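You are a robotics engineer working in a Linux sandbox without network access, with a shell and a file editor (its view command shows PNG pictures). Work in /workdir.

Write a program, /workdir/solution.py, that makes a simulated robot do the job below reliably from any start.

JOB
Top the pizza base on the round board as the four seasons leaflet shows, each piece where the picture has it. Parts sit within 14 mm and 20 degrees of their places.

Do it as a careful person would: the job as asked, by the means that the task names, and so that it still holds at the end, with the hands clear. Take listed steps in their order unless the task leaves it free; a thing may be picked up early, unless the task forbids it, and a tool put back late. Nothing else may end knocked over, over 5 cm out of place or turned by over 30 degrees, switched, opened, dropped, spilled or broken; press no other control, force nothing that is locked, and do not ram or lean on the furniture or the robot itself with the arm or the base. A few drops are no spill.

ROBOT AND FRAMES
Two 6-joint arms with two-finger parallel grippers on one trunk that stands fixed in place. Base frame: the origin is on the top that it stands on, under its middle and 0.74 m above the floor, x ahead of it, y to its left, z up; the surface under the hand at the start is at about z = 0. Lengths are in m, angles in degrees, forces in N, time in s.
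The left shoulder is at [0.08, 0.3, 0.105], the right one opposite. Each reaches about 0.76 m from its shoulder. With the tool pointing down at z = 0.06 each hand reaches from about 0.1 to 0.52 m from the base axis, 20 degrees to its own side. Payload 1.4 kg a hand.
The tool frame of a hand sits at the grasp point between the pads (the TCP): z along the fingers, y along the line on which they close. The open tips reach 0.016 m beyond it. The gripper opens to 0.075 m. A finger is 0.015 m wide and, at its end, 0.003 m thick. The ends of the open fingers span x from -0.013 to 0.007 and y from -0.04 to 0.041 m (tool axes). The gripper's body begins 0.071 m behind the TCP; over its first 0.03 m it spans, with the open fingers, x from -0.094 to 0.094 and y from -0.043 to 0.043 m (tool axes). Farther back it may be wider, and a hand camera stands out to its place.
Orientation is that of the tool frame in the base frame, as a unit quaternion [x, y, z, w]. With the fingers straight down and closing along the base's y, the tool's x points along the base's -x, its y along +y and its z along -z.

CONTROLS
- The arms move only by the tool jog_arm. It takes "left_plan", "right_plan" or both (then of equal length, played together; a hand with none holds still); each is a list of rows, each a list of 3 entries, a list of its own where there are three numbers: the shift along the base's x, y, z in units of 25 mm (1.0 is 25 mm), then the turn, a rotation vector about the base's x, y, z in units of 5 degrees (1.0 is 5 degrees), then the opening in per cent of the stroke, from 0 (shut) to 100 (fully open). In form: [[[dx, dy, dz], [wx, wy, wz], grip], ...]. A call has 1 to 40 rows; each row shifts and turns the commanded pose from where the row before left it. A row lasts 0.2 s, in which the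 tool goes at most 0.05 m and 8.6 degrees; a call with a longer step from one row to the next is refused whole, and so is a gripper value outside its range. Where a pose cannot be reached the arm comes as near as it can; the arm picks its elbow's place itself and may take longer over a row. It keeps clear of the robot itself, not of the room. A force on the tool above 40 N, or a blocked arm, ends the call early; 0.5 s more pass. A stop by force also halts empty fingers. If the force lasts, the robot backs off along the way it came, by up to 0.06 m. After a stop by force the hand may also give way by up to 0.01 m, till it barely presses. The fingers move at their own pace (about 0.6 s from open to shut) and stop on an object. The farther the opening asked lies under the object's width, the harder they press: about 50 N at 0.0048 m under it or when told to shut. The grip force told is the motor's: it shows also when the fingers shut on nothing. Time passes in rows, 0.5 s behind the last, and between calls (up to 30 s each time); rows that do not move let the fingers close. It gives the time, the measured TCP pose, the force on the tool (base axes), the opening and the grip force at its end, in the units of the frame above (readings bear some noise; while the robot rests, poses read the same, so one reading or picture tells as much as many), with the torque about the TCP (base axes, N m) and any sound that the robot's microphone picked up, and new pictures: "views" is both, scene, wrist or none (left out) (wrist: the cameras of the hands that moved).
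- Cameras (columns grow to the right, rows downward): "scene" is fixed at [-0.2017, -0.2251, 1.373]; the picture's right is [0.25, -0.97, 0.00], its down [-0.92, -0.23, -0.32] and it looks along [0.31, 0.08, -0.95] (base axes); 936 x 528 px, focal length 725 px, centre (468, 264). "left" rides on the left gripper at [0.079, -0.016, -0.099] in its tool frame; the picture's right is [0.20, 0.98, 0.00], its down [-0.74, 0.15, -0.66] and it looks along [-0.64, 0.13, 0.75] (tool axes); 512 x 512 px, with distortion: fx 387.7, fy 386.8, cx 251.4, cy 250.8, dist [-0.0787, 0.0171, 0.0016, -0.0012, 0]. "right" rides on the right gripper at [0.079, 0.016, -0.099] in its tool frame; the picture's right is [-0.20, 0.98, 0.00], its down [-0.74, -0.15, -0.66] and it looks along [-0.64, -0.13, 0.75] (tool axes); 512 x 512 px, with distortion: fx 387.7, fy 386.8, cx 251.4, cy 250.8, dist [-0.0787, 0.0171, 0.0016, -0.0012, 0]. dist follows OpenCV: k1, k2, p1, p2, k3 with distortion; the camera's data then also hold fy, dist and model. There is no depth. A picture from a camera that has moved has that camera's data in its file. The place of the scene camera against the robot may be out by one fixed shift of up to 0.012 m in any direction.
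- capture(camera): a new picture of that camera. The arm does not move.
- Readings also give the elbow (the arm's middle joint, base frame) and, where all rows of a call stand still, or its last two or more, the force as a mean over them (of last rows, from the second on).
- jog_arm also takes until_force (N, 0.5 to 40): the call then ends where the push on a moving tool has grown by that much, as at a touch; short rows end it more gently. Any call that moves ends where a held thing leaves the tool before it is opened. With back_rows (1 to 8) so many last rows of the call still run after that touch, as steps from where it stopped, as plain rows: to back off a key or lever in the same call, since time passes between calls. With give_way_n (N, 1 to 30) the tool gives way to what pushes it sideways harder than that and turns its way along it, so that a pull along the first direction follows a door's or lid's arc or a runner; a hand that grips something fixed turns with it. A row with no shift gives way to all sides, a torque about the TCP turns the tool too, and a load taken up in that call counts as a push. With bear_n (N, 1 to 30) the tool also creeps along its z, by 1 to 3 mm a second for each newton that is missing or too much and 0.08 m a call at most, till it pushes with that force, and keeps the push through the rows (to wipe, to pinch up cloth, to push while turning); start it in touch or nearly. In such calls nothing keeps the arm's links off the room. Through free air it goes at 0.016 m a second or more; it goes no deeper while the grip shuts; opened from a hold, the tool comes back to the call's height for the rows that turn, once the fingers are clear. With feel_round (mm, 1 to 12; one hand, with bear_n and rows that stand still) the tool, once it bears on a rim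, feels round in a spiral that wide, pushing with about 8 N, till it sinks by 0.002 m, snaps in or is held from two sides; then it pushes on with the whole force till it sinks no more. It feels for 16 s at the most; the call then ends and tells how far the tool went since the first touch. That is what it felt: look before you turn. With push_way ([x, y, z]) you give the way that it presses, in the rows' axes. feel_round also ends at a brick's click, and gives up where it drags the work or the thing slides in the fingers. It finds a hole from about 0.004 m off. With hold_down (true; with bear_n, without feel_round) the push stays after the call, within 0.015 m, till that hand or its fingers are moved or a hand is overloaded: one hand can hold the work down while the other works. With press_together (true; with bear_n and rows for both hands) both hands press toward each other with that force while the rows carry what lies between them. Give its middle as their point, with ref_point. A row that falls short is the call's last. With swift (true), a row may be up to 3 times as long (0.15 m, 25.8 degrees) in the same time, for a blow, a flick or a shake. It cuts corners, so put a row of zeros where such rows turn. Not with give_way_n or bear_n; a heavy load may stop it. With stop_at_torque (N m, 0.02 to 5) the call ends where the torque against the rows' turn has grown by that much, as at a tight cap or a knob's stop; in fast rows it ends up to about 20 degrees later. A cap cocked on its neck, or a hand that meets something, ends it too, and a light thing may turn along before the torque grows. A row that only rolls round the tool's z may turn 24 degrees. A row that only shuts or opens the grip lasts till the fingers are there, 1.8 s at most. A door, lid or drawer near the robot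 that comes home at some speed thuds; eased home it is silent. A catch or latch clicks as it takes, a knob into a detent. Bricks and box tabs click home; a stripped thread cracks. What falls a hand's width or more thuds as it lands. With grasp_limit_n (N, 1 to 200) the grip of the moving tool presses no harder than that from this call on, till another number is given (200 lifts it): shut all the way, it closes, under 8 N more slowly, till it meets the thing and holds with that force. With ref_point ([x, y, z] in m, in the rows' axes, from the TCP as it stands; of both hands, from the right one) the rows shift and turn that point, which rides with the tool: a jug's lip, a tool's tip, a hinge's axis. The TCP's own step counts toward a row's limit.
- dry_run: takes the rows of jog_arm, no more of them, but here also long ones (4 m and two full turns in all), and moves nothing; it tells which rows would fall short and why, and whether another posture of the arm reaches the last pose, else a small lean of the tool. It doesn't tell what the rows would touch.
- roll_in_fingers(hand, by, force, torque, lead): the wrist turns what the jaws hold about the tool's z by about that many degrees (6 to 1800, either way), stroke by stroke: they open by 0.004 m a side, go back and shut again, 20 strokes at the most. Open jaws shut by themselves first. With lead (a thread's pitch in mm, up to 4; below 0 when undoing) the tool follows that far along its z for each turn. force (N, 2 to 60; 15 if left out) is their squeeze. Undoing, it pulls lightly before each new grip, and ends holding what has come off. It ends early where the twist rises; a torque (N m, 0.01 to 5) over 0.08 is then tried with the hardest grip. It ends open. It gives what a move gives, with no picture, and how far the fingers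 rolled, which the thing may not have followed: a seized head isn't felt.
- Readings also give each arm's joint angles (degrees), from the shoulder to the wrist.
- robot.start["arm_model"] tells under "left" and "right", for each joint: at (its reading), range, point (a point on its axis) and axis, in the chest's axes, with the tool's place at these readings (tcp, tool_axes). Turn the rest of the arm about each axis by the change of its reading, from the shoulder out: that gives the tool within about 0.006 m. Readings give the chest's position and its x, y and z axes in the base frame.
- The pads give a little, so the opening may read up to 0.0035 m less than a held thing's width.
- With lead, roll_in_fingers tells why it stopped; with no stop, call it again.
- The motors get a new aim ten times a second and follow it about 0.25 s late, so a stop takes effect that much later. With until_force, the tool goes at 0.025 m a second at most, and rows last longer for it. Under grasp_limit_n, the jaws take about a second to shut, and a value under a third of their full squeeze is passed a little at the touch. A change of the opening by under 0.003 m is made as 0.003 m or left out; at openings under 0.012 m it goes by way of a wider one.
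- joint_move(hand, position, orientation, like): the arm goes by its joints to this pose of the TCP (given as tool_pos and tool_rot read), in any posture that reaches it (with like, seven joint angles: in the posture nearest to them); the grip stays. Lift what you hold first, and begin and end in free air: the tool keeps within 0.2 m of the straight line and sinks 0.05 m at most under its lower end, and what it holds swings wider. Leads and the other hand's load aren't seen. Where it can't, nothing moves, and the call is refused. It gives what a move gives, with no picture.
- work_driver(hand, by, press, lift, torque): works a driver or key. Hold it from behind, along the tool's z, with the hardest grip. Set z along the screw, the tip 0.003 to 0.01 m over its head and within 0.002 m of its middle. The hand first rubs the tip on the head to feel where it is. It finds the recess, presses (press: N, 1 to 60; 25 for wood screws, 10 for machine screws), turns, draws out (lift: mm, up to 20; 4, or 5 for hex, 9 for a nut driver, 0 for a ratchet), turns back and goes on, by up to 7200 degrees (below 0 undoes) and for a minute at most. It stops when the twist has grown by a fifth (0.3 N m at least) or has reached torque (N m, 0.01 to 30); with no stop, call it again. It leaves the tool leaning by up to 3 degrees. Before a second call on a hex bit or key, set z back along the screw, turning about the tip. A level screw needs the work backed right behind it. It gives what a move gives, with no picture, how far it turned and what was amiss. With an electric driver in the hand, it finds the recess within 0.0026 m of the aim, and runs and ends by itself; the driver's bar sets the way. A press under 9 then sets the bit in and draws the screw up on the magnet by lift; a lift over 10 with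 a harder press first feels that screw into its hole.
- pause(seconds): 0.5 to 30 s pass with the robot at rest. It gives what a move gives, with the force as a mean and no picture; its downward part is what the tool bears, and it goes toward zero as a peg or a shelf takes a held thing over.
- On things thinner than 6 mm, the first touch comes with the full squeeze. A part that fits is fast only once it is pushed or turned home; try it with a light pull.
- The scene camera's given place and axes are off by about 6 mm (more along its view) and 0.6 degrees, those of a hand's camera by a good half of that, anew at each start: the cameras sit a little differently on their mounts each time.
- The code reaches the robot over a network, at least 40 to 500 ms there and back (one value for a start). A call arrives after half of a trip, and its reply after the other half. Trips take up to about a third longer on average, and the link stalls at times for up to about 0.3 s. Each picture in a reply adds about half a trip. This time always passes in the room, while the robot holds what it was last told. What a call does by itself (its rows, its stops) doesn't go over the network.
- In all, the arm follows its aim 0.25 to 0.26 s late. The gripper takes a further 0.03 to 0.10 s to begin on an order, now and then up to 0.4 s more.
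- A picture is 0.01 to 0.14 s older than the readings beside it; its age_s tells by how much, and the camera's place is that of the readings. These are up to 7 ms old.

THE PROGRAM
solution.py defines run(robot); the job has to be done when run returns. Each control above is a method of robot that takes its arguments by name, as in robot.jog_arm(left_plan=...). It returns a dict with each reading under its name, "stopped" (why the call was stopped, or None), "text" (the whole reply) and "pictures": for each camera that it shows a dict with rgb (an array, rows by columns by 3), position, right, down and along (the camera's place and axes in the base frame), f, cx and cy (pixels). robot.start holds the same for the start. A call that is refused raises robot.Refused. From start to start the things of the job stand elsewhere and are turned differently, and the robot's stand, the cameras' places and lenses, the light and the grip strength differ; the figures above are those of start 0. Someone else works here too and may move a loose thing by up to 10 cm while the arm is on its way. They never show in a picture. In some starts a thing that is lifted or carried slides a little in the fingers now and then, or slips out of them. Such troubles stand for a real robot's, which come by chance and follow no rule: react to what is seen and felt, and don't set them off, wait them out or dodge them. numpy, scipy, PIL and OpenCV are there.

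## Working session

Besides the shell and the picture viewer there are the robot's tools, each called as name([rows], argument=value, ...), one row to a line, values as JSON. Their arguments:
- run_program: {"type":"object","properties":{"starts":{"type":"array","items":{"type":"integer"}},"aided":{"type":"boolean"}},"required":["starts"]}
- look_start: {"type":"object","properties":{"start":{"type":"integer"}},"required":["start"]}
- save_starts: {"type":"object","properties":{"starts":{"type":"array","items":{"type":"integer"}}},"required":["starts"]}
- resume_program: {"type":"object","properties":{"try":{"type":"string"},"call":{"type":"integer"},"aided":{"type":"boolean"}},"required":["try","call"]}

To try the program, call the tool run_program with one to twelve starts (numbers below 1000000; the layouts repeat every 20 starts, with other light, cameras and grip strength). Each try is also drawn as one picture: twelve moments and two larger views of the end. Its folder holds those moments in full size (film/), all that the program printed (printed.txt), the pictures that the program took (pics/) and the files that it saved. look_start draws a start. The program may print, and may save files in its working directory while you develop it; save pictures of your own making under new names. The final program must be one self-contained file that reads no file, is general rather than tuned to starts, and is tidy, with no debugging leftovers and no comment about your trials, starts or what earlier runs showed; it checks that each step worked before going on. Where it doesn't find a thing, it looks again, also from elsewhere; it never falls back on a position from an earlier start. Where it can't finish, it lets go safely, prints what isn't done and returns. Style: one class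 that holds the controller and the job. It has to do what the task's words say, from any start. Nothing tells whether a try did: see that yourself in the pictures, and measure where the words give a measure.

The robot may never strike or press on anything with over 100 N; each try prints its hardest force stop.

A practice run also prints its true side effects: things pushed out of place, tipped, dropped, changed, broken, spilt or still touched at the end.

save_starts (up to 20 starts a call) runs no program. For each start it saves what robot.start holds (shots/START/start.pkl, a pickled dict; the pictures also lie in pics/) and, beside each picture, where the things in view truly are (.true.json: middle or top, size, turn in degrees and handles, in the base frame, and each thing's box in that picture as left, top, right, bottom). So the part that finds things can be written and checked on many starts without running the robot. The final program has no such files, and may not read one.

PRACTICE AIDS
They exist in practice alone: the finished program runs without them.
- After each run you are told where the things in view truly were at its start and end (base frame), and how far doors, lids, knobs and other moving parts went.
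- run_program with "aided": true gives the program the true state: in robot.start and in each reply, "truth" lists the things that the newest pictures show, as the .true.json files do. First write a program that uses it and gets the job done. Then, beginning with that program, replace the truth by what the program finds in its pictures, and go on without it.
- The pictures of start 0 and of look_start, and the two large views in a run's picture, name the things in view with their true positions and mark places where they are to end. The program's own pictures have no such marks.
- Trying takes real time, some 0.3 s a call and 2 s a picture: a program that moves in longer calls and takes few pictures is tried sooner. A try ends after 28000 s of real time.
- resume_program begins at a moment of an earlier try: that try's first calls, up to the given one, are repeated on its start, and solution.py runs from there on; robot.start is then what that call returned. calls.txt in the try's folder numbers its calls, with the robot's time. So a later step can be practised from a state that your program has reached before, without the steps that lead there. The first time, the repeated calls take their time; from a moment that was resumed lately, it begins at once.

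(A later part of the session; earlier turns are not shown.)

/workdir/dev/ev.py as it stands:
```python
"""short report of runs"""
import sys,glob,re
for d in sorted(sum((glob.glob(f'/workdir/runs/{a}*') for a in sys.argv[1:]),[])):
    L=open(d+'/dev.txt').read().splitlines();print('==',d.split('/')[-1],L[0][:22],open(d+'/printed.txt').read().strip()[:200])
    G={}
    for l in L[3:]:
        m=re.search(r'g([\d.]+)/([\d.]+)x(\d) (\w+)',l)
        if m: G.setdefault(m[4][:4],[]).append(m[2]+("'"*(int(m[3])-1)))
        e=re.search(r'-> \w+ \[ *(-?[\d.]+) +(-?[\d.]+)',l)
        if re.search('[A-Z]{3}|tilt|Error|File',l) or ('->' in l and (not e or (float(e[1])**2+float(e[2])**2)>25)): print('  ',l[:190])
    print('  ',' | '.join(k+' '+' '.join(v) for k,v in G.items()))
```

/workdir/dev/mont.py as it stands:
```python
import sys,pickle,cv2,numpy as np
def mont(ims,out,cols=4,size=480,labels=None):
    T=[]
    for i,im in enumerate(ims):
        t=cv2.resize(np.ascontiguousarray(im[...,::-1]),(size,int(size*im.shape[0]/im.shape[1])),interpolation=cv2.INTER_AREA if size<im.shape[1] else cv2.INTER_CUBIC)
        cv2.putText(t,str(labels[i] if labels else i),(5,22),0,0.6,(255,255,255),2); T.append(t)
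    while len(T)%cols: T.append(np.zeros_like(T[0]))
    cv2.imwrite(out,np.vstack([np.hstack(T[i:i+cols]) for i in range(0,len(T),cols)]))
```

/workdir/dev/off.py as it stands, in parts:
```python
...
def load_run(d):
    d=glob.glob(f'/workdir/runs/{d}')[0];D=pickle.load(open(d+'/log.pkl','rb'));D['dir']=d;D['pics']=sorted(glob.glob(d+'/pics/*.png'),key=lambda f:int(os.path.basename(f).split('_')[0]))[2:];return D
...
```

run_program(starts=[27,28,29,30,31,32,33,34,35,36,37,38])

```text
start 27: the program ran to its end; ended at 782 s after 400 calls; force stops 0; side effects: none; picture: runs/026_start27/film.png
truly, at the start (base frame, m): mozzarella ball middle [0.219, -0.457, 0.017], turned -93.0 degrees; yellow pepper strip middle [0.21, 0.273, 0.01], turned -90.0 degrees; yellow pepper strip middle [0.21, 0.157, 0.01], turned -90.0 degrees; yellow pepper strip middle [0.265, 0.273, 0.01], turned -90.0 degrees; yellow pepper strip middle [0.265, 0.157, 0.01], turned -90.0 degrees; tomato half middle [0.425, 0.29, 0.014], turned -90.0 degrees; tomato half middle [0.425, 0.215, 0.014], turned -90.0 degrees; tomato half middle [0.425, 0.14, 0.014], turned -90.0 degrees; courgette round middle [0.413, -0.393, 0.012], turned -93.0 degrees; courgette round middle [0.408, -0.468, 0.012], turned -93.0 degrees; courgette round middle [0.404, -0.543, 0.012], turned -93.0 degrees; mushroom cap middle [0.345, 0.29, 0.013], turned -90.0 degrees; mushroom cap middle [0.345, 0.215, 0.013], turned -90.0 degrees; mushroom cap middle [0.345, 0.14, 0.013], turned -90.0 degrees; black olive middle [0.314, -0.375, 0.015], turned -93.0 degrees; black olive middle [0.31, -0.433, 0.015], turned -93.0 degrees
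truly, at the end (base frame, m): mozzarella ball middle [0.342, -0.101, 0.031], turned -16.0 degrees; yellow pepper strip middle [0.266, -0.1, 0.024], turned 0.0 degrees; yellow pepper strip middle [0.343, -0.177, 0.024], turned -90.0 degrees; yellow pepper strip middle [0.343, -0.025, 0.024], turned -90.0 degrees; yellow pepper strip middle [0.416, -0.1, 0.024], turned 180.0 degrees; tomato half middle [0.385, -0.058, 0.028], turned -136.0 degrees; tomato half middle [0.436, -0.055, 0.028], turned -75.0 degrees; tomato half middle [0.39, -0.008, 0.028], turned -154.0 degrees; courgette round middle [0.388, -0.194, 0.026], turned -123.0 degrees; courgette round middle [0.383, -0.144, 0.026], turned -29.0 degrees; courgette round middle [0.435, -0.146, 0.026], turned -82.0 degrees; mushroom cap middle [0.249, -0.053, 0.027], turned -118.0 degrees; mushroom cap middle [0.299, -0.057, 0.027], turned -130.0 degrees; mushroom cap middle [0.296, -0.007, 0.027], turned -128.0 degrees; black olive middle [0.307, -0.179, 0.029], turned -66.0 degrees; black olive middle [0.265, -0.178, 0.029], turned -37.0 degrees
The pizza is topped.

start 28: the program ran to its end; ended at 616 s after 397 calls; force stops 0; side effects: none; picture: runs/026_start28/film.png
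truly, at the start (base frame, m): mozzarella ball middle [0.197, -0.349, 0.017], turned -96.0 degrees; yellow pepper strip middle [0.21, 0.373, 0.01], turned -90.0 degrees; yellow pepper strip middle [0.21, 0.257, 0.01], turned -90.0 degrees; yellow pepper strip middle [0.265, 0.373, 0.01], turned -90.0 degrees; yellow pepper strip middle [0.265, 0.257, 0.01], turned -90.0 degrees; tomato half middle [0.425, 0.39, 0.014], turned -90.0 degrees; tomato half middle [0.425, 0.315, 0.014], turned -90.0 degrees; tomato half middle [0.425, 0.24, 0.014], turned -90.0 degrees; courgette round middle [0.393, -0.293, 0.012], turned -96.0 degrees; courgette round middle [0.386, -0.367, 0.012], turned -96.0 degrees; courgette round middle [0.379, -0.442, 0.012], turned -96.0 degrees; mushroom cap middle [0.345, 0.39, 0.013], turned -90.0 degrees; mushroom cap middle [0.345, 0.315, 0.013], turned -90.0 degrees; mushroom cap middle [0.345, 0.24, 0.013], turned -90.0 degrees; black olive middle [0.295, -0.271, 0.015], turned -96.0 degrees; black olive middle [0.289, -0.329, 0.015], turned -96.0 degrees
truly, at the end (base frame, m): mozzarella ball middle [0.342, 0.001, 0.031], turned 3.0 degrees; yellow pepper strip middle [0.341, -0.075, 0.024], turned 90.0 degrees; yellow pepper strip middle [0.266, 0.001, 0.024], turned 0.0 degrees; yellow pepper strip middle [0.418, 0.001, 0.024], turned 180.0 degrees; yellow pepper strip middle [0.342, 0.077, 0.024], turned -90.0 degrees; tomato half middle [0.384, 0.042, 0.028], turned -143.0 degrees; tomato half middle [0.434, 0.047, 0.028], turned -82.0 degrees; tomato half middle [0.387, 0.093, 0.028], turned -173.0 degrees; courgette round middle [0.387, -0.091, 0.026], turned 11.0 degrees; courgette round middle [0.434, -0.044, 0.026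], turned -93.0 degrees; courgette round middle [0.383, -0.042, 0.026], turned -31.0 degrees; mushroom cap middle [0.299, 0.044, 0.027], turned -141.0 degrees; mushroom cap middle [0.295, 0.093, 0.027], turned -133.0 degrees; black olive middle [0.305, -0.036, 0.029], turned -26.0 degrees; topping tray middle [0.296, -0.359, 0.007], turned -96.0 degrees; topping tray middle [0.325, 0.315, 0.007], turned -90.0 degrees
The pizza is topped.

start 29: the program ran to its end; ended at 618 s after 395 calls; force stops 0; side effects: none; picture: runs/026_start29/film.png
truly, at the start (base frame, m): mozzarella ball middle [0.208, -0.447, 0.017], turned -94.0 degrees; yellow pepper strip middle [0.21, 0.273, 0.01], turned -90.0 degrees; yellow pepper strip middle [0.21, 0.157, 0.01], turned -90.0 degrees; yellow pepper strip middle [0.265, 0.273, 0.01], turned -90.0 degrees; yellow pepper strip middle [0.265, 0.157, 0.01], turned -90.0 degrees; tomato half middle [0.425, 0.29, 0.014], turned -90.0 degrees; tomato half middle [0.425, 0.215, 0.014], turned -90.0 degrees; tomato half middle [0.425, 0.14, 0.014], turned -90.0 degrees; courgette round middle [0.403, -0.387, 0.012], turned -94.0 degrees; courgette round middle [0.397, -0.462, 0.012], turned -94.0 degrees; courgette round middle [0.392, -0.536, 0.012], turned -94.0 degrees; mushroom cap middle [0.345, 0.29, 0.013], turned -90.0 degrees; mushroom cap middle [0.345, 0.215, 0.013], turned -90.0 degrees; mushroom cap middle [0.345, 0.14, 0.013], turned -90.0 degrees; black olive middle [0.304, -0.367, 0.015], turned -94.0 degrees; black olive middle [0.3, -0.425, 0.015], turned -94.0 degrees
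truly, at the end (base frame, m): mozzarella ball middle [0.34, -0.102, 0.031], turned -15.0 degrees; yellow pepper strip middle [0.265, -0.101, 0.024], turned 0.0 degrees; yellow pepper strip middle [0.342, -0.179, 0.024], turned -91.0 degrees; yellow pepper strip middle [0.342, -0.026, 0.024], turned -90.0 degrees; yellow pepper strip middle [0.417, -0.102, 0.024], turned 179.0 degrees; tomato half middle [0.385, -0.059, 0.028], turned -136.0 degrees; tomato half middle [0.436, -0.056, 0.028], turned -89.0 degrees; tomato half middle [0.388, -0.008, 0.028], turned -154.0 degrees; courgette round middle [0.388, -0.196, 0.026], turned -124.0 degrees; courgette round middle [0.385, -0.144, 0.026], turned -29.0 degrees; courgette round middle [0.436, -0.147, 0.026], turned -82.0 degrees; mushroom cap middle [0.249, -0.054, 0.027], turned -119.0 degrees; mushroom cap middle [0.299, -0.058, 0.027], turned -128.0 degrees; mushroom cap middle [0.295, -0.007, 0.027], turned -128.0 degrees; black olive middle [0.306, -0.179, 0.029], turned -68.0 degrees; black olive middle [0.264, -0.179, 0.029], turned -39.0 degrees
The pizza is topped.

start 30: the program ran to its end; ended at 697 s after 421 calls; force stops 0; side effects: none; picture: runs/026_start30/film.png
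truly, at the start (base frame, m): mozzarella ball middle [0.232, -0.393, 0.017], turned -84.0 degrees; yellow pepper strip middle [0.26, 0.323, 0.01], turned -90.0 degrees; yellow pepper strip middle [0.26, 0.207, 0.01], turned -90.0 degrees; yellow pepper strip middle [0.315, 0.323, 0.01], turned -90.0 degrees; yellow pepper strip middle [0.315, 0.207, 0.01], turned -90.0 degrees; tomato half middle [0.475, 0.34, 0.014], turned -90.0 degrees; tomato half middle [0.475, 0.265, 0.014], turned -90.0 degrees; tomato half middle [0.475, 0.19, 0.014], turned -90.0 degrees; courgette round middle [0.413, -0.299, 0.012], turned -84.0 degrees; courgette round middle [0.421, -0.374, 0.012], turned -84.0 degrees; courgette round middle [0.428, -0.448, 0.012], turned -84.0 degrees; mushroom cap middle [0.395, 0.34, 0.013], turned -90.0 degrees; mushroom cap middle [0.395, 0.265, 0.013], turned -90.0 degrees; mushroom cap middle [0.395, 0.19, 0.013], turned -90.0 degrees; black olive middle [0.313, -0.297, 0.015], turned -84.0 degrees; black olive middle [0.318, -0.355, 0.015], turned -84.0 degrees
truly, at the end (base frame, m): mozzarella ball middle [0.391, -0.051, 0.031], turned -18.0 degrees; yellow pepper strip middle [0.316, -0.05, 0.024], turned 180.0 degrees; yellow pepper strip middle [0.468, -0.05, 0.024], turned -180.0 degrees; yellow pepper strip middle [0.392, -0.125, 0.024], turned 90.0 degrees; yellow pepper strip middle [0.392, 0.027, 0.024], turned -90.0 degrees; tomato half middle [0.434, -0.007, 0.028], turned -136.0 degrees; tomato half middle [0.487, -0.002, 0.028], turned -101.0 degrees; tomato half middle [0.44, 0.044, 0.028], turned -169.0 degrees; courgette round middle [0.44, -0.145, 0.026], turned -137.0 degrees; courgette round middle [0.435, -0.092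, 0.026], turned -29.0 degrees; courgette round middle [0.486, -0.095, 0.026], turned -81.0 degrees; mushroom cap middle [0.349, -0.007, 0.027], turned -130.0 degrees; black olive middle [0.315, -0.128, 0.029], turned -50.0 degrees; black olive middle [0.357, -0.129, 0.029], turned -58.0 degrees; black olive middle [0.315, -0.086, 0.029], turned -36.0 degrees; topping tray middle [0.331, -0.383, 0.007], turned -84.0 degrees
The pizza is topped.

start 31: the program ran to its end; ended at 719 s after 413 calls; force stops 0; side effects: none; picture: runs/026_start31/film.png
truly, at the start (base frame, m): mozzarella ball middle [0.201, -0.386, 0.017], turned -92.0 degrees; yellow pepper strip middle [0.206, 0.336, 0.01], turned -90.0 degrees; yellow pepper strip middle [0.206, 0.22, 0.01], turned -90.0 degrees; yellow pepper strip middle [0.261, 0.336, 0.01], turned -90.0 degrees; yellow pepper strip middle [0.261, 0.22, 0.01], turned -90.0 degrees; tomato half middle [0.421, 0.354, 0.014], turned -90.0 degrees; tomato half middle [0.421, 0.279, 0.014], turned -90.0 degrees; tomato half middle [0.421, 0.204, 0.014], turned -90.0 degrees; courgette round middle [0.394, -0.319, 0.012], turned -92.0 degrees; courgette round middle [0.391, -0.394, 0.012], turned -92.0 degrees; courgette round middle [0.388, -0.469, 0.012], turned -92.0 degrees; mushroom cap middle [0.341, 0.353, 0.013], turned -90.0 degrees; mushroom cap middle [0.341, 0.278, 0.013], turned -90.0 degrees; mushroom cap middle [0.341, 0.203, 0.013], turned -90.0 degrees; black olive middle [0.295, -0.303, 0.015], turned -92.0 degrees; black olive middle [0.292, -0.361, 0.015], turned -92.0 degrees
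truly, at the end (base frame, m): mozzarella ball middle [0.342, -0.051, 0.031], turned -4.0 degrees; yellow pepper strip middle [0.341, -0.128, 0.024], turned 91.0 degrees; yellow pepper strip middle [0.268, -0.051, 0.024], turned 1.0 degrees; yellow pepper strip middle [0.418, -0.049, 0.024], turned -179.0 degrees; yellow pepper strip middle [0.341, 0.026, 0.024], turned -89.0 degrees; tomato half middle [0.385, -0.009, 0.028], turned -142.0 degrees; tomato half middle [0.436, -0.003, 0.028], turned -79.0 degrees; tomato half middle [0.388, 0.043, 0.028], turned -173.0 degrees; courgette round middle [0.389, -0.144, 0.026], turned 12.0 degrees; courgette round middle [0.385, -0.093, 0.026], turned -30.0 degrees; courgette round middle [0.434, -0.096, 0.026], turned -81.0 degrees; mushroom cap middle [0.248, -0.004, 0.027], turned -128.0 degrees; mushroom cap middle [0.299, -0.008, 0.027], turned -136.0 degrees; black olive middle [0.306, -0.129, 0.029], turned -87.0 degrees; black olive middle [0.265, -0.129, 0.029], turned -37.0 degrees; black olive middle [0.305, -0.089, 0.029], turned -25.0 degrees
The pizza is topped.

start 32: the program ran to its end; ended at 824 s after 406 calls; force stops 0; side effects: none; picture: runs/026_start32/film.png
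truly, at the start (base frame, m): mozzarella ball middle [0.22, -0.412, 0.017], turned -89.0 degrees; yellow pepper strip middle [0.21, 0.323, 0.01], turned -90.0 degrees; yellow pepper strip middle [0.21, 0.207, 0.01], turned -90.0 degrees; yellow pepper strip middle [0.265, 0.323, 0.01], turned -90.0 degrees; yellow pepper strip middle [0.265, 0.207, 0.01], turned -90.0 degrees; tomato half middle [0.425, 0.34, 0.014], turned -90.0 degrees; tomato half middle [0.425, 0.265, 0.014], turned -90.0 degrees; tomato half middle [0.425, 0.19, 0.014], turned -90.0 degrees; courgette round middle [0.409, -0.334, 0.012], turned -89.0 degrees; courgette round middle [0.41, -0.409, 0.012], turned -89.0 degrees; courgette round middle [0.412, -0.484, 0.012], turned -89.0 degrees; mushroom cap middle [0.345, 0.34, 0.013], turned -90.0 degrees; mushroom cap middle [0.345, 0.265, 0.013], turned -90.0 degrees; mushroom cap middle [0.345, 0.19, 0.013], turned -90.0 degrees; black olive middle [0.309, -0.324, 0.015], turned -89.0 degrees; black olive middle [0.31, -0.382, 0.015], turned -89.0 degrees
truly, at the end (base frame, m): mozzarella ball middle [0.341, -0.05, 0.031], turned -11.0 degrees; yellow pepper strip middle [0.342, -0.128, 0.024], turned 90.0 degrees; yellow pepper strip middle [0.267, -0.05, 0.024], turned 1.0 degrees; yellow pepper strip middle [0.419, -0.049, 0.024], turned -179.0 degrees; yellow pepper strip middle [0.34, 0.026, 0.024], turned -89.0 degrees; tomato half middle [0.383, -0.006, 0.028], turned -139.0 degrees; tomato half middle [0.437, -0.002, 0.028], turned -76.0 degrees; tomato half middle [0.386, 0.044, 0.028], turned -172.0 degrees; courgette round middle [0.389, -0.146, 0.026], turned -133.0 degrees; courgette round middle [0.385, -0.091, 0.026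], turned -24.0 degrees; courgette round middle [0.435, -0.097, 0.026], turned -76.0 degrees; mushroom cap middle [0.25, -0.005, 0.027], turned -126.0 degrees; mushroom cap middle [0.297, -0.007, 0.027], turned -134.0 degrees; mushroom cap middle [0.294, 0.043, 0.027], turned -132.0 degrees; black olive middle [0.308, -0.129, 0.029], turned -78.0 degrees; black olive middle [0.265, -0.128, 0.029], turned -17.0 degrees
The pizza is topped.

start 33: the program ran to its end; ended at 797 s after 459 calls; force stops 0; side effects: none; picture: runs/026_start33/film.png
truly, at the start (base frame, m): mozzarella ball middle [0.246, -0.534, 0.017], turned -76.0 degrees; yellow pepper strip middle [0.259, 0.231, 0.01], turned -91.0 degrees; yellow pepper strip middle [0.257, 0.115, 0.01], turned -91.0 degrees; yellow pepper strip middle [0.314, 0.231, 0.01], turned -91.0 degrees; yellow pepper strip middle [0.312, 0.115, 0.01], turned -91.0 degrees; tomato half middle [0.474, 0.246, 0.014], turned -91.0 degrees; tomato half middle [0.473, 0.171, 0.014], turned -91.0 degrees; tomato half middle [0.472, 0.096, 0.014], turned -91.0 degrees; courgette round middle [0.412, -0.415, 0.012], turned -76.0 degrees; courgette round middle [0.43, -0.488, 0.012], turned -76.0 degrees; courgette round middle [0.448, -0.561, 0.012], turned -76.0 degrees; mushroom cap middle [0.394, 0.247, 0.013], turned -91.0 degrees; mushroom cap middle [0.393, 0.172, 0.013], turned -91.0 degrees; mushroom cap middle [0.392, 0.097, 0.013], turned -91.0 degrees; black olive middle [0.312, -0.428, 0.015], turned -76.0 degrees; black olive middle [0.326, -0.484, 0.015], turned -76.0 degrees
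truly, at the end (base frame, m): mozzarella ball middle [0.393, -0.154, 0.031], turned 0.0 degrees; yellow pepper strip middle [0.394, -0.228, 0.024], turned -90.0 degrees; yellow pepper strip middle [0.317, -0.153, 0.024], turned -180.0 degrees; yellow pepper strip middle [0.391, -0.074, 0.024], turned -90.0 degrees; yellow pepper strip middle [0.472, -0.152, 0.024], turned -180.0 degrees; tomato half middle [0.433, -0.11, 0.028], turned -134.0 degrees; tomato half middle [0.485, -0.106, 0.028], turned -158.0 degrees; tomato half middle [0.439, -0.06, 0.028], turned -153.0 degrees; courgette round middle [0.44, -0.244, 0.026], turned -109.0 degrees; courgette round middle [0.435, -0.196, 0.026], turned -3.0 degrees; courgette round middle [0.485, -0.196, 0.026], turned -90.0 degrees; mushroom cap middle [0.297, -0.106, 0.027], turned -111.0 degrees; mushroom cap middle [0.35, -0.109, 0.027], turned -125.0 degrees; mushroom cap middle [0.346, -0.057, 0.027], turned -125.0 degrees; black olive middle [0.315, -0.23, 0.029], turned -17.0 degrees; black olive middle [0.356, -0.231, 0.029], turned -29.0 degrees
The pizza is topped.

start 34: the program ran to its end; ended at 733 s after 397 calls; force stops 0; side effects: none; picture: runs/026_start34/film.png
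truly, at the start (base frame, m): mozzarella ball middle [0.274, -0.365, 0.017], turned -89.0 degrees; yellow pepper strip middle [0.26, 0.373, 0.01], turned -90.0 degrees; yellow pepper strip middle [0.26, 0.257, 0.01], turned -90.0 degrees; yellow pepper strip middle [0.315, 0.373, 0.01], turned -90.0 degrees; yellow pepper strip middle [0.315, 0.257, 0.01], turned -90.0 degrees; tomato half middle [0.475, 0.39, 0.014], turned -90.0 degrees; tomato half middle [0.475, 0.315, 0.014], turned -90.0 degrees; tomato half middle [0.475, 0.24, 0.014], turned -90.0 degrees; courgette round middle [0.463, -0.288, 0.012], turned -89.0 degrees; courgette round middle [0.464, -0.363, 0.012], turned -89.0 degrees; courgette round middle [0.465, -0.438, 0.012], turned -89.0 degrees; mushroom cap middle [0.395, 0.39, 0.013], turned -90.0 degrees; mushroom cap middle [0.395, 0.315, 0.013], turned -90.0 degrees; mushroom cap middle [0.395, 0.24, 0.013], turned -90.0 degrees; black olive middle [0.363, -0.277, 0.015], turned -89.0 degrees; black olive middle [0.364, -0.335, 0.015], turned -89.0 degrees
truly, at the end (base frame, m): mozzarella ball middle [0.392, -0.001, 0.031], turned -30.0 degrees; yellow pepper strip middle [0.392, -0.077, 0.024], turned 90.0 degrees; yellow pepper strip middle [0.318, 0.0, 0.024], turned 0.0 degrees; yellow pepper strip middle [0.469, 0.0, 0.024], turned -180.0 degrees; yellow pepper strip middle [0.392, 0.077, 0.024], turned -89.0 degrees; tomato half middle [0.433, 0.044, 0.028], turned -138.0 degrees; tomato half middle [0.487, 0.047, 0.028], turned -78.0 degrees; tomato half middle [0.437, 0.095, 0.028], turned 175.0 degrees; courgette round middle [0.44, -0.094, 0.026], turned -1.0 degrees; courgette round middle [0.436, -0.042, 0.026],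 turned -30.0 degrees; courgette round middle [0.485, -0.047, 0.026], turned -85.0 degrees; mushroom cap middle [0.299, 0.047, 0.027], turned -137.0 degrees; mushroom cap middle [0.349, 0.043, 0.027], turned -135.0 degrees; mushroom cap middle [0.345, 0.094, 0.027], turned -153.0 degrees; black olive middle [0.357, -0.079, 0.029], turned -87.0 degrees; black olive middle [0.316, -0.078, 0.029], turned -40.0 degrees
The pizza is topped.

start 35: the program ran to its end; ended at 635 s after 410 calls; force stops 0; side effects: none; picture: runs/026_start35/film.png
truly, at the start (base frame, m): mozzarella ball middle [0.259, -0.449, 0.017], turned -86.0 degrees; yellow pepper strip middle [0.26, 0.273, 0.01], turned -90.0 degrees; yellow pepper strip middle [0.26, 0.157, 0.01], turned -90.0 degrees; yellow pepper strip middle [0.315, 0.273, 0.01], turned -90.0 degrees; yellow pepper strip middle [0.315, 0.157, 0.01], turned -90.0 degrees; tomato half middle [0.475, 0.29, 0.014], turned -90.0 degrees; tomato half middle [0.475, 0.215, 0.014], turned -90.0 degrees; tomato half middle [0.475, 0.14, 0.014], turned -90.0 degrees; courgette round middle [0.444, -0.363, 0.012], turned -86.0 degrees; courgette round middle [0.449, -0.437, 0.012], turned -86.0 degrees; courgette round middle [0.453, -0.512, 0.012], turned -86.0 degrees; mushroom cap middle [0.395, 0.29, 0.013], turned -90.0 degrees; mushroom cap middle [0.395, 0.215, 0.013], turned -90.0 degrees; mushroom cap middle [0.395, 0.14, 0.013], turned -90.0 degrees; black olive middle [0.343, -0.357, 0.015], turned -86.0 degrees; black olive middle [0.347, -0.415, 0.015], turned -86.0 degrees
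truly, at the end (base frame, m): mozzarella ball middle [0.392, -0.101, 0.031], turned -20.0 degrees; yellow pepper strip middle [0.317, -0.102, 0.024], turned 0.0 degrees; yellow pepper strip middle [0.393, -0.179, 0.024], turned -90.0 degrees; yellow pepper strip middle [0.392, -0.025, 0.024], turned -90.0 degrees; yellow pepper strip middle [0.47, -0.101, 0.024], turned 179.0 degrees; tomato half middle [0.436, -0.059, 0.028], turned -132.0 degrees; tomato half middle [0.487, -0.053, 0.028], turned -151.0 degrees; tomato half middle [0.437, -0.01, 0.028], turned -153.0 degrees; courgette round middle [0.44, -0.194, 0.026], turned -123.0 degrees; courgette round middle [0.434, -0.144, 0.026], turned -28.0 degrees; courgette round middle [0.488, -0.147, 0.026], turned -68.0 degrees; mushroom cap middle [0.3, -0.055, 0.027], turned -114.0 degrees; mushroom cap middle [0.349, -0.058, 0.027], turned -125.0 degrees; mushroom cap middle [0.347, -0.006, 0.027], turned -126.0 degrees; black olive middle [0.358, -0.179, 0.029], turned -69.0 degrees; black olive middle [0.313, -0.179, 0.029], turned -25.0 degrees
The pizza is topped.

start 36: the program ran to its end; ended at 705 s after 416 calls; force stops 0; side effects: none; picture: runs/026_start36/film.png
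truly, at the start (base frame, m): mozzarella ball middle [0.242, -0.358, 0.017], turned -83.0 degrees; yellow pepper strip middle [0.258, 0.374, 0.01], turned -90.0 degrees; yellow pepper strip middle [0.258, 0.258, 0.01], turned -90.0 degrees; yellow pepper strip middle [0.313, 0.374, 0.01], turned -90.0 degrees; yellow pepper strip middle [0.313, 0.258, 0.01], turned -90.0 degrees; tomato half middle [0.473, 0.391, 0.014], turned -90.0 degrees; tomato half middle [0.473, 0.316, 0.014], turned -90.0 degrees; tomato half middle [0.473, 0.241, 0.014], turned -90.0 degrees; courgette round middle [0.421, -0.26, 0.012], turned -83.0 degrees; courgette round middle [0.43, -0.335, 0.012], turned -83.0 degrees; courgette round middle [0.439, -0.409, 0.012], turned -83.0 degrees; mushroom cap middle [0.393, 0.391, 0.013], turned -90.0 degrees; mushroom cap middle [0.393, 0.316, 0.013], turned -90.0 degrees; mushroom cap middle [0.393, 0.241, 0.013], turned -90.0 degrees; black olive middle [0.321, -0.26, 0.015], turned -83.0 degrees; black olive middle [0.328, -0.318, 0.015], turned -83.0 degrees
truly, at the end (base frame, m): mozzarella ball middle [0.393, 0.001, 0.031], turned -6.0 degrees; yellow pepper strip middle [0.392, -0.077, 0.024], turned 89.0 degrees; yellow pepper strip middle [0.317, 0.001, 0.024], turned -1.0 degrees; yellow pepper strip middle [0.47, -0.001, 0.024], turned 179.0 degrees; yellow pepper strip middle [0.393, 0.077, 0.024], turned -91.0 degrees; tomato half middle [0.434, 0.042, 0.028], turned -154.0 degrees; tomato half middle [0.487, 0.045, 0.028], turned -79.0 degrees; tomato half middle [0.44, 0.09, 0.028], turned 175.0 degrees; courgette round middle [0.437, -0.09, 0.026], turned 0.0 degrees; courgette round middle [0.436, -0.042, 0.026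], turned -39.0 degrees; courgette round middle [0.485, -0.047, 0.026], turned -80.0 degrees; mushroom cap middle [0.3, 0.047, 0.027], turned -139.0 degrees; mushroom cap middle [0.351, 0.042, 0.027], turned -136.0 degrees; mushroom cap middle [0.347, 0.093, 0.027], turned -131.0 degrees; black olive middle [0.315, -0.075, 0.029], turned -50.0 degrees; black olive middle [0.356, -0.078, 0.029], turned -70.0 degrees
The pizza is topped.

start 37: the program ran to its end; ended at 687 s after 392 calls; force stops 0; side effects: none; picture: runs/026_start37/film.png
truly, at the start (base frame, m): mozzarella ball middle [0.203, -0.354, 0.017], turned -95.0 degrees; yellow pepper strip middle [0.21, 0.373, 0.01], turned -90.0 degrees; yellow pepper strip middle [0.21, 0.257, 0.01], turned -90.0 degrees; yellow pepper strip middle [0.265, 0.373, 0.01], turned -90.0 degrees; yellow pepper strip middle [0.265, 0.257, 0.01], turned -90.0 degrees; tomato half middle [0.425, 0.39, 0.014], turned -90.0 degrees; tomato half middle [0.425, 0.315, 0.014], turned -90.0 degrees; tomato half middle [0.425, 0.24, 0.014], turned -90.0 degrees; courgette round middle [0.399, -0.297, 0.012], turned -95.0 degrees; courgette round middle [0.392, -0.372, 0.012], turned -95.0 degrees; courgette round middle [0.385, -0.447, 0.012], turned -95.0 degrees; mushroom cap middle [0.345, 0.39, 0.013], turned -90.0 degrees; mushroom cap middle [0.345, 0.315, 0.013], turned -90.0 degrees; mushroom cap middle [0.345, 0.24, 0.013], turned -90.0 degrees; black olive middle [0.301, -0.276, 0.015], turned -95.0 degrees; black olive middle [0.296, -0.334, 0.015], turned -95.0 degrees
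truly, at the end (base frame, m): mozzarella ball middle [0.34, 0.0, 0.031], turned 3.0 degrees; yellow pepper strip middle [0.342, -0.074, 0.024], turned 90.0 degrees; yellow pepper strip middle [0.267, 0.0, 0.024], turned 0.0 degrees; yellow pepper strip middle [0.418, 0.0, 0.024], turned 180.0 degrees; yellow pepper strip middle [0.341, 0.078, 0.024], turned -90.0 degrees; tomato half middle [0.384, 0.042, 0.028], turned -144.0 degrees; tomato half middle [0.436, 0.046, 0.028], turned -82.0 degrees; tomato half middle [0.387, 0.092, 0.028], turned -174.0 degrees; courgette round middle [0.386, -0.092, 0.026], turned -3.0 degrees; courgette round middle [0.436, -0.046, 0.026], turned -92.0 degrees; courgette round middle [0.385, -0.04, 0.026], turned -17.0 degrees; mushroom cap middle [0.299, 0.043, 0.027], turned -142.0 degrees; black olive middle [0.306, -0.078, 0.029], turned -89.0 degrees; black olive middle [0.264, -0.077, 0.029], turned -38.0 degrees; black olive middle [0.302, -0.038, 0.029], turned -26.0 degrees; black olive middle [0.263, -0.036, 0.029], turned 23.0 degrees
The pizza is topped.

start 38: the program ran to its end; ended at 728 s after 393 calls; force stops 0; side effects: none; picture: runs/026_start38/film.png
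truly, at the start (base frame, m): mozzarella ball middle [0.261, -0.285, 0.017], turned -84.0 degrees; yellow pepper strip middle [0.257, 0.457, 0.01], turned -89.0 degrees; yellow pepper strip middle [0.258, 0.341, 0.01], turned -89.0 degrees; yellow pepper strip middle [0.312, 0.457, 0.01], turned -89.0 degrees; yellow pepper strip middle [0.313, 0.341, 0.01], turned -89.0 degrees; tomato half middle [0.472, 0.476, 0.014], turned -89.0 degrees; tomato half middle [0.472, 0.401, 0.014], turned -89.0 degrees; tomato half middle [0.473, 0.326, 0.014], turned -89.0 degrees; courgette round middle [0.442, -0.19, 0.012], turned -84.0 degrees; courgette round middle [0.45, -0.265, 0.012], turned -84.0 degrees; courgette round middle [0.458, -0.339, 0.012], turned -84.0 degrees; mushroom cap middle [0.392, 0.475, 0.013], turned -89.0 degrees; mushroom cap middle [0.392, 0.4, 0.013], turned -89.0 degrees; mushroom cap middle [0.393, 0.325, 0.013], turned -89.0 degrees; black olive middle [0.342, -0.189, 0.015], turned -84.0 degrees; black olive middle [0.348, -0.246, 0.015], turned -84.0 degrees
truly, at the end (base frame, m): mozzarella ball middle [0.389, 0.05, 0.031], turned -27.0 degrees; yellow pepper strip middle [0.391, -0.028, 0.024], turned 90.0 degrees; yellow pepper strip middle [0.318, 0.051, 0.024], turned 180.0 degrees; yellow pepper strip middle [0.467, 0.049, 0.024], turned 180.0 degrees; yellow pepper strip middle [0.392, 0.125, 0.024], turned 90.0 degrees; tomato half middle [0.485, 0.096, 0.028], turned -92.0 degrees; tomato half middle [0.434, 0.093, 0.028], turned -148.0 degrees; tomato half middle [0.438, 0.143, 0.028], turned -41.0 degrees; courgette round middle [0.437, -0.041, 0.026], turned -6.0 degrees; courgette round middle [0.434, 0.008, 0.026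], turned -51.0 degrees; courgette round middle [0.484, 0.003, 0.026], turned -73.0 degrees; mushroom cap middle [0.298, 0.097, 0.027], turned -143.0 degrees; mushroom cap middle [0.35, 0.092, 0.027], turned -142.0 degrees; mushroom cap middle [0.346, 0.142, 0.027], turned -153.0 degrees; black olive middle [0.314, -0.027, 0.029], turned -58.0 degrees; black olive middle [0.357, -0.029, 0.029], turned -83.0 degrees
The pizza is topped.
```

View /workdir/runs/026_start33/film.png

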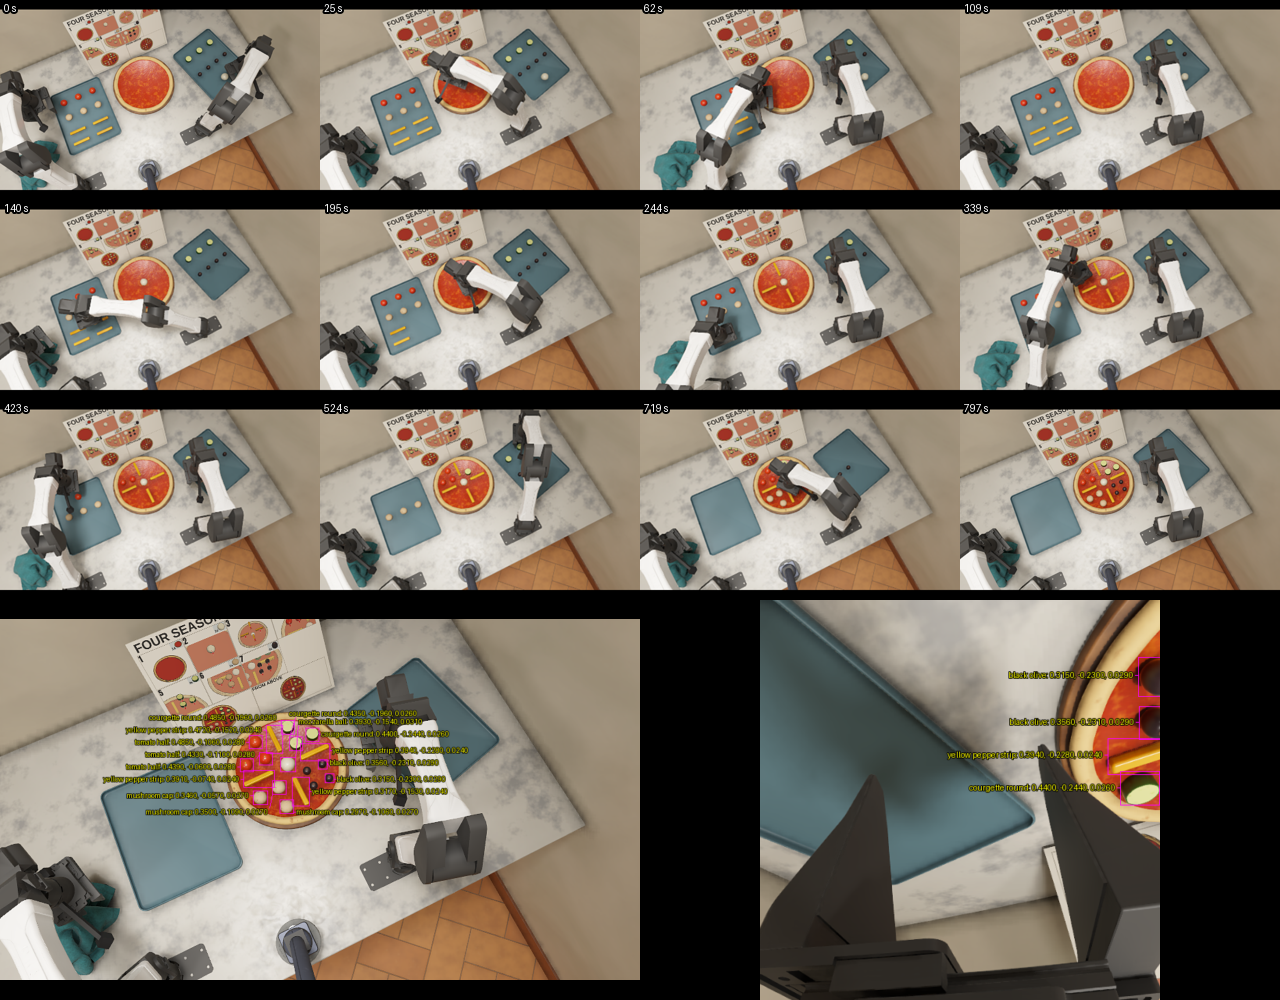

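```bash
cd /workdir/dev; python ev.py 026 | grep -v "row 3 (.* hand): the held" | cut -c1-150; ls ../runs/026_start33/film
```

```text
== 026_start27 64 cal [ 351. -102.] 7 The pizza is topped.
   400 END [] [ 351.1 -101.5] -0.1 18 cpu 50
   mozz 3.3' | pepp 4.5' 4.5' 2.7 4.6 | toma 2.8 4.6' 2.6 | cour 2.8 3.3 3.8' | mush 2.9 3.4 4.3 | oliv 2.6 3.2 4.1' 2.3
== 026_start28 60 cal [334.  -2.] 824 The pizza is topped.
   263   FORGET mushroom [338.7 237.4]
   277   SEARCH mushroom
   279   SEARCHED True
   397 END [] [334.7  -2.1] 0.1 18 cpu 46
   mozz 2.7' | pepp 4.0' 4.1' 4.7' 4.5' | toma 2.9' 3.0 3.7 | cour 3.0 3.4 5.1 | mush 3.8 2.1 3.1' | oliv 4.4' 3.1 3.0 2.8
== 026_start29 60 cal [ 347. -101.] 7 The pizza is topped.
   395 END [] [ 347.1 -100.2] 0.1 18 cpu 47
   mozz 2.8' | pepp 4.6' 4.0' 3.5 3.6' | toma 2.9 2.3 4.5' | cour 2.8 4.0 3.9' | mush 3.0' 3.1 3.9 | oliv 2.8 3.7 2.2 4.0
== 026_start30 59 cal [390. -52.] 691 The pizza is topped.
   152 [135] g12.7/4.5x2 pepper left RELAY [313. 319.] 10.3 [  0.  90. -90.] -> pepp [0.3 0.2] 1.21
   192   FORGET tomato [472.9 262.2]
   192   FORGET tomato [472.9 262.2]
   192   PICK FAILED 0.0462
   192 [191]  tomato left  [473. 262.] 6.3 [25. -5. -6.] ->
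   192   SEARCH tomato
   194   SEARCHED True
   421 END [] [390.5 -52.6] 0.0 18 cpu 49
   mozz 3.9' | pepp 3.3 2.1 4.2' 4.5' 3.8' | toma 2.5 4.3 3.0' | cour 2.4 4.0 5.0 | mush 2.3 3.7 3.1' | oliv 3.1 5.2 3.8' 3.6
== 026_start31 59 cal [343. -53.] 779 The pizza is topped.
   232 STOPPED stopped in row 6 (right hand): the held thing left the tool; the commanded pose is now the measured one
   233 STOPPED stopped in row 4 (right hand): the held thing left the tool; the commanded pose is now the measured one
   234 STOPPED stopped in row 7 (right hand): the held thing left the tool; the commanded pose is now the measured one
   242 [224] g30.7/4.5x1 courgette right  [ 387. -472.] 1.9 [ 10. -28. -17.] ->
   413 END [] [342.6 -53.6] -0.1 18 cpu 47
   mozz 2.1' | pepp 2.5 3.4' 4.3' 4.8' | toma 2.4 4.6 3.0 | cour 2.2 4.5 2.5 3.5 | mush 2.5 2.7 3.1' | oliv 3.6' 4.5 3.8 2.7
== 026_start32 59 cal [340. -55.] 755 The pizza is topped.
   72 STOPPED stopped in row 4 (right hand): the held thing left the tool; the commanded pose is now the measured one
   75 STOPPED stopped in row 9 (right hand): the held thing left the tool; the commanded pose is now the measured one
   82 [60] g35.0/4.1x2 mozzarella right  [ 216. -416.] 0.2 [  5. -37.  41.] ->
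   406 END [] [340.8 -55. ] -0.2 18 cpu 47
   mozz 4.1' 3.6' | pepp 3.8 4.5' 4.1' 3.9' | toma 2.6 3.5 2.9 | cour 4.3 3.6 2.7 | mush 2.8 3.1 2.1 | oliv 5.0 4.3 2.6 2.6
== 026_start33 60 cal [ 391. -154.] 6 The pizza is topped.
   155 [138] g12.7/4.0x2 pepper left RELAY [256. 228.] 5.6 [  0. -91. -91.] -> pepp [-0.1  0. ] 1.21
   214 [200] g31.0/3.6x1 tomato left RELAY [471. 243.] 2.4 [  5.  -8. -44.] -> toma [-0.6 -0.9] 1.24
   251 [236] g30.4/2.9x1 tomato left RELAY [472. 168.] 2.7 [ 10. -18. -44.] -> toma [-1.1 -1.3] 1.24
   289   FORGET courgette [ 444.6 -562.2]
   289   FORGET courgette [ 444.6 -562.2]
   289   PICK FAILED 0.0458
   289 [288]  courgette right  [ 445. -562.] 2.2 [ 15. -34. -17.] ->
   289   SEARCH courgette
   291   SEARCHED True
   459 END [] [ 391.4 -153.8] 0.0 18 cpu 52
   mozz 2.3 | pepp 5.1' 4.5' 3.6 4.0' 3.9' | toma 3.1' 3.6 3.6' 2.9 3.4 | cour 4.1 4.1 3.3' | mush 3.3' 2.3 3.8 | oliv 3.2 4.1 4.1 3.4'
== 026_start34 60 cal [386.  -2.] 768 The pizza is topped.
   112 STOPPED stopped in row 25 (left hand): the held thing left the tool; the commanded pose is now the measured one
   270   FORGET mushroom [390.6 237.3]
   284   SEARCH mushroom
   286   SEARCHED True
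   397 END [] [386.7  -2.3] 0.1 18 cpu 51
   mozz 2.9' | pepp 2.5 3.4' 4.2' 3.9' | toma 3.2' 2.9 2.9 | cour 3.6' 2.5 4.3 | mush 4.7 2.2 2.6 | oliv 3.7 2.3 4.7 4.3
== 026_start35 60 cal [ 397. -100.] 7 The pizza is topped.
   212 [198] g30.7/2.9x1 tomato left RELAY [478. 215.] 4.0 [ 10. -11. -35.] -> toma [-1.1  0.4] 1.24
   410 END [] [397.6 -99.8] 0.0 18 cpu 48
   mozz 3.1' | pepp 4.6' 3.9' 4.1' 3.9' | toma 3.2 3.2' 2.9 2.7 | cour 4.1 3.6 3.8' | mush 2.2 3.3 3.6 | oliv 3.4 3.1 4.3' 2.4
== 026_start36 60 cal [383.   3.] 736 The pizza is topped.
   101 [82] g12.6/4.1x2 pepper left  [300. 375.] 4.9 [20. 90. -0.] -> pepp [ 7.3 -0.3] 1.10
   227   PICK FAILED 0.0378
   227 [213] g37.8/0.0x3 courgette right  [ 422. -331.] 1.6 [10. -5. 50.] ->
   230   FORGET courgette [ 423.3 -329.9]
   230   FORGET courgette [ 423.3 -329.9]
   230   PICK FAILED 0.0458
   230 [228]  courgette right  [ 423. -330.] 1.8 [ 10. -35.  50.] ->
   416 END [] [383.1   2. ] -0.1 18 cpu 45
   mozz 3.9' | pepp 4.1' 4.6' 4.4' 3.8' | toma 3.2' 2.7 3.6 | cour 0.0'' 5.3 5.3 6.0 | mush 3.8 2.8' 2.2 | oliv 2.2 3.1 3.5' 3.2
== 026_start37 60 cal [334.   0.] 843 The pizza is topped.
   392 END [] [334.4   0. ] -0.1 18 cpu 47
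   mozz 2.9' | pepp 4.4 3.8' 4.2' 4.3' | toma 3.1' 3.9 3.4 | cour 2.9 3.7 5.0 | mush 3.7 2.7' 3.4' | oliv 3.7' 3.1 4.0 5.0
== 026_start38 60 cal [393.  49.] 765 The pizza is topped.
   393 END [] [393.1  48.5] -0.2 18 cpu 47
   mozz 2.6' | pepp 4.9' 4.3' 4.2' 4.5' | toma 3.3' 3.7 4.9 | cour 3.8 4.3 4.0' | mush 3.1 2.5 4.2 | oliv 3.7 3.5 3.0 3.5
00_0s.png
01_25s.png
02_62s.png
03_109s.png
04_140s.png
05_195s.png
06_244s.png
07_339s.png
08_423s.png
09_524s.png
10_719s.png
11_797s.png
```

```bash
cd /workdir/dev; cat > d2.py <<'E'
from off import *
D=load_run(sys.argv[1]);L=D['log'];h=sys.argv[2]
for j in range(int(sys.argv[3]),int(sys.argv[4])):
    n2,k2,r2=L[j];p=k2.get(h+'_plan')
    if p: print(j,len(p),round(p[0][2]*.75,1),np.array(r2[h+'_tool_pos'])*1e3,r2[h+'_finger_gap'],r2[h+'_gripper_force'],k2.get('until_force',''),(r2.get('stopped') or '')[:60],[v for k,v in r2.items() if 'sound' in k])
    else: print(j,n2,list(k2))
E
python d2.py 026_start31 right 224 252; echo; python d2.py 026_start32 right 60 92; echo; python d2.py 026_start36 right 213 240; grep -n "" ../runs/026_start32/dev.txt | sed -n 4,9p | cut -c1-200;  grep -n "cour" ../runs/026_start31/dev.txt | cut -c1-200;  grep -n "cour" ../runs/026_start36/dev.txt | cut -c1-200
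```

```text
224 16 45.8 [ 387.4 -469.4   75.8] 0.0459 0.0   []
225 capture ['camera']
226 4 45.8 [ 386.4 -469.2   55.7] 0.0459 0.1 8.0  []
227 5 45.8 [ 387.9 -469.    30.4] 0.0459 0.1 8.0  []
228 3 45.8 [ 388.1 -469.9   25.5] 0.0459 0.1 8.0  []
229 3 33.2 [ 387.9 -470.4   25.4] 0.0329 0.2   []
230 3 30.5 [ 388.1 -469.7   25. ] 0.0307 4.5   []
231 7 30.5 [ 389.5 -471.8   72.8] 0.0307 4.2   []
232 16 30.5 [ 452.5 -328.2   75.1] 0.0307 4.1  stopped in row 6 (right hand): the held thing left the tool; []
233 11 30.5 [ 461.7 -229.9   76.1] 0.0307 4.5  stopped in row 4 (right hand): the held thing left the tool; []
234 7 30.5 [431.5 -92.   75.2] 0.0307 4.3  stopped in row 7 (right hand): the held thing left the tool; []
235 16 30.5 [ 451.7 -168.3   74.2] 0.0307 4.5  stopped in row 3 (right hand): the held thing left the tool; []
236 13 30.5 [ 387.2 -468.4   73.3] 0.0307 4.3   []
237 4 30.5 [ 387.2 -470.6   55.9] 0.0307 4.2 8.0  []
238 5 30.5 [ 386.8 -470.    29.5] 0.0307 4.1 8.0  []
239 3 30.5 [ 388.  -470.3   26.6] 0.0307 4.4 8.0  []
240 3 41.7 [ 388.2 -469.2   26.7] 0.0418 0.1   []
241 7 41.7 [ 389.4 -469.5   71.4] 0.0418 0.1   []
242 capture ['camera']
243 3 45.8 [ 387.6 -470.2   74.2] 0.0459 0.1   []
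244 capture ['camera']
245 4 45.8 [ 387.1 -469.5   56.1] 0.0459 0.1 8.0  []
246 5 45.8 [ 385.7 -470.2   31.6] 0.0459 0.1 8.0  []
247 3 45.8 [ 387.3 -470.9   25.9] 0.0459 0.0 8.0  []
248 3 33.2 [ 387.4 -470.7   24.4] 0.0337 0.0   []
249 3 31.3 [ 387.3 -470.6   24.3] 0.0311 2.5   []
250 7 31.3 [ 388.2 -470.5   72.3] 0.0311 2.9   []
251 16 31.3 [432.9 -93.   79.4] 0.0311 2.3   []

60 jog_arm ['left_plan']
61 6 50.1 [ 222.6 -415.4   77. ] 0.05 0.2   []
62 capture ['camera']
63 4 50.1 [ 222.1 -415.5   57.6] 0.05 0.2 8.0  []
64 5 50.1 [ 223.3 -416.3   33.4] 0.05 0.1 8.0  []
65 3 50.1 [ 222.9 -415.5   28.5] 0.05 0.0 8.0  []
66 3 37.5 [ 222.9 -415.5   27.9] 0.0381 0.1   []
67 3 35.7 [ 223.3 -415.1   27.9] 0.0354 1.7   []
68 3 42.1 [ 223.3 -415.2   27.9] 0.0423 0.0   []
69 3 37.2 [ 223.3 -415.2   27.9] 0.0372 0.1   []
70 3 34.8 [ 223.3 -415.3   27.9] 0.035 4.1   []
71 7 34.8 [ 223.5 -415.9   75.7] 0.035 4.6   []
72 20 34.8 [ 274.3 -382.2   77.4] 0.035 3.6  stopped in row 4 (right hand): the held thing left the tool; []
73 17 34.8 [ 310.3 -341.    76.8] 0.035 3.7  stopped in row 3 (right hand): the held thing left the tool; []
74 14 34.8 [ 341.  -287.3   76.5] 0.035 3.7  stopped in row 3 (right hand): the held thing left the tool; []
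75 9 34.8 [ 225.1 -415.3   77.8] 0.035 3.6  stopped in row 9 (right hand): the held thing left the tool; []
76 3 34.8 [ 223.  -414.9   76.5] 0.035 3.5   []
77 4 34.8 [ 221.9 -415.4   58.8] 0.035 3.3 8.0  []
78 5 34.8 [ 222.8 -415.8   32.9] 0.035 3.1 8.0  []
79 3 34.8 [ 222.9 -415.3   29.4] 0.035 3.3 8.0  []
80 3 46.0 [ 222.6 -415.1   29. ] 0.0461 0.0   []
81 6 46.0 [ 223.5 -415.2   76.3] 0.0461 0.1   []
82 capture ['camera']
83 3 50.1 [ 223.8 -416.1   77. ] 0.05 0.0   []
84 capture ['camera']
85 4 50.1 [ 221.3 -415.2   57.5] 0.05 0.1 8.0  []
86 5 50.1 [ 222.1 -417.1   32.1] 0.05 0.1 8.0  []
87 3 50.1 [ 222.4 -416.3   29.4] 0.05 0.1 8.0  []
88 3 37.5 [ 222.5 -416.2   28.3] 0.0381 0.1   []
89 3 35.7 [ 222.4 -416.3   28.4] 0.0354 1.6   []
90 3 42.1 [ 222.4 -416.3   28.4] 0.0423 0.0   []
91 3 37.2 [ 222.4 -416.3   28.4] 0.0372 0.2   []

213 jog_arm ['left_plan']
214 8 45.8 [ 422.7 -336.1   73.7] 0.0458 0.0   []
215 capture ['camera']
216 4 45.8 [ 425.5 -332.7   53.3] 0.0458 0.0 8.0  []
217 5 45.8 [ 425.1 -332.6   27.9] 0.0458 0.2 8.0  []
218 3 45.8 [ 425.2 -333.2   24.2] 0.0458 0.1 8.0  []
219 3 33.2 [ 425.6 -332.9   23.8] 0.0329 0.0   []
220 3 30.5 [ 425.7 -332.8   23.9] 0.0297 0.1   []
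221 3 37.8 [ 425.9 -333.6   23.7] 0.0378 0.1   []
222 3 31.5 [ 426.  -333.3   23.6] 0.0318 0.1   []
223 3 29.4 [ 426.  -333.2   23.7] 0.0287 0.1   []
224 3 37.8 [ 426.  -333.1   23.7] 0.0378 0.1   []
225 3 30.5 [ 426.  -333.1   23.7] 0.0308 0.1   []
226 3 28.4 [ 426.1 -332.7   23.9] 0.0276 0.0   []
227 3 37.8 [ 426.1 -332.7   23.9] 0.0378 0.0   []
228 7 37.8 [ 426.1 -333.5   71.7] 0.0378 0.1   []
229 6 45.8 [ 425.2 -329.7   73.7] 0.0458 0.1   []
230 capture ['camera']
231 8 45.8 [ 467.  -366.6   73.7] 0.0458 0.1   []
232 capture ['camera']
233 4 45.8 [ 465.2 -365.6   53.5] 0.0458 0.0 8.0  []
234 5 45.8 [ 466.1 -366.3   29.1] 0.0458 0.1 8.0  []
235 3 45.8 [ 466.6 -366.4   22.9] 0.0458 0.1 8.0  []
236 3 45.8 [ 466.7 -366.3   23.4] 0.0458 0.1 8.0  []
237 3 45.8 [ 467.1 -365.    23.9] 0.0458 0.0 8.0  []
238 3 33.2 [ 466.6 -365.3   23.7] 0.0329 0.1   []
239 3 30.5 [ 466.1 -364.7   23.7] 0.0308 5.3   []
4:72 STOPPED stopped in row 4 (right hand): the held thing left the tool; the commanded pose is now the measured one
5:73 STOPPED stopped in row 3 (right hand): the held thing left the tool; the commanded pose is now the measured one
6:74 STOPPED stopped in row 3 (right hand): the held thing left the tool; the commanded pose is now the measured one
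7:75 STOPPED stopped in row 9 (right hand): the held thing left the tool; the commanded pose is now the measured one
8:82 [60] g35.0/4.1x2 mozzarella right  [ 216. -416.] 0.2 [  5. -37.  41.] ->
9:101 [83] g34.8/3.6x2 mozzarella right  [ 216. -417.] 0.2 [  5. -37.  41.] -> mozz [1.8 0.2] 1.15
1:59 cal [343. -53.] 779 cpu 24 {'mozzarella': 1, 'pepper': 4, 'tomato': 3, 'courgette': 3, 'mushroom': 3, 'olive': 4}
12:223 [206] g31.1/2.2x1 courgette right  [ 391. -396.] 0.6 [  5. -16.  47.] -> cour [ 1.4 -0.8] 1.13
17:242 [224] g30.7/4.5x1 courgette right  [ 387. -472.] 1.9 [ 10. -28. -17.] ->
18:260 [243] g31.1/2.5x1 courgette right  [ 389. -471.] 1.9 [ 10. -28. -17.] -> cour [-0.5  1.2] 1.18
19:277 [261] g30.7/3.5x1 courgette right  [ 394. -323.] 2.5 [  0.  -4. 100.] -> cour [ 0.6 -1. ] 1.06
1:60 cal [383.   3.] 736 cpu 23 {'mozzarella': 1, 'pepper': 4, 'tomato': 3, 'courgette': 3, 'mushroom': 3, 'olive': 4}
13:227 [213] g37.8/0.0x3 courgette right  [ 422. -331.] 1.6 [10. -5. 50.] ->
14:230   FORGET courgette [ 423.3 -329.9]
15:230   FORGET courgette [ 423.3 -329.9]
17:230 [228]  courgette right  [ 423. -330.] 1.8 [ 10. -35.  50.] ->
18:250 [231] g30.8/5.3x1 courgette right  [ 465. -362.] 1.9 [10.  6. 50.] -> cour [1.2 0.1] 1.12
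19:266 [251] g30.8/5.3x1 courgette right  [ 433. -406.] 4.3 [ 20. -16. -13.] -> cour [-0.4 -0.8] 1.17
20:282 [267] g30.8/6.0x1 courgette right  [ 413. -256.] 3.6 [10.  7. 90.] -> cour [-0.3  2.5] 1.08
```

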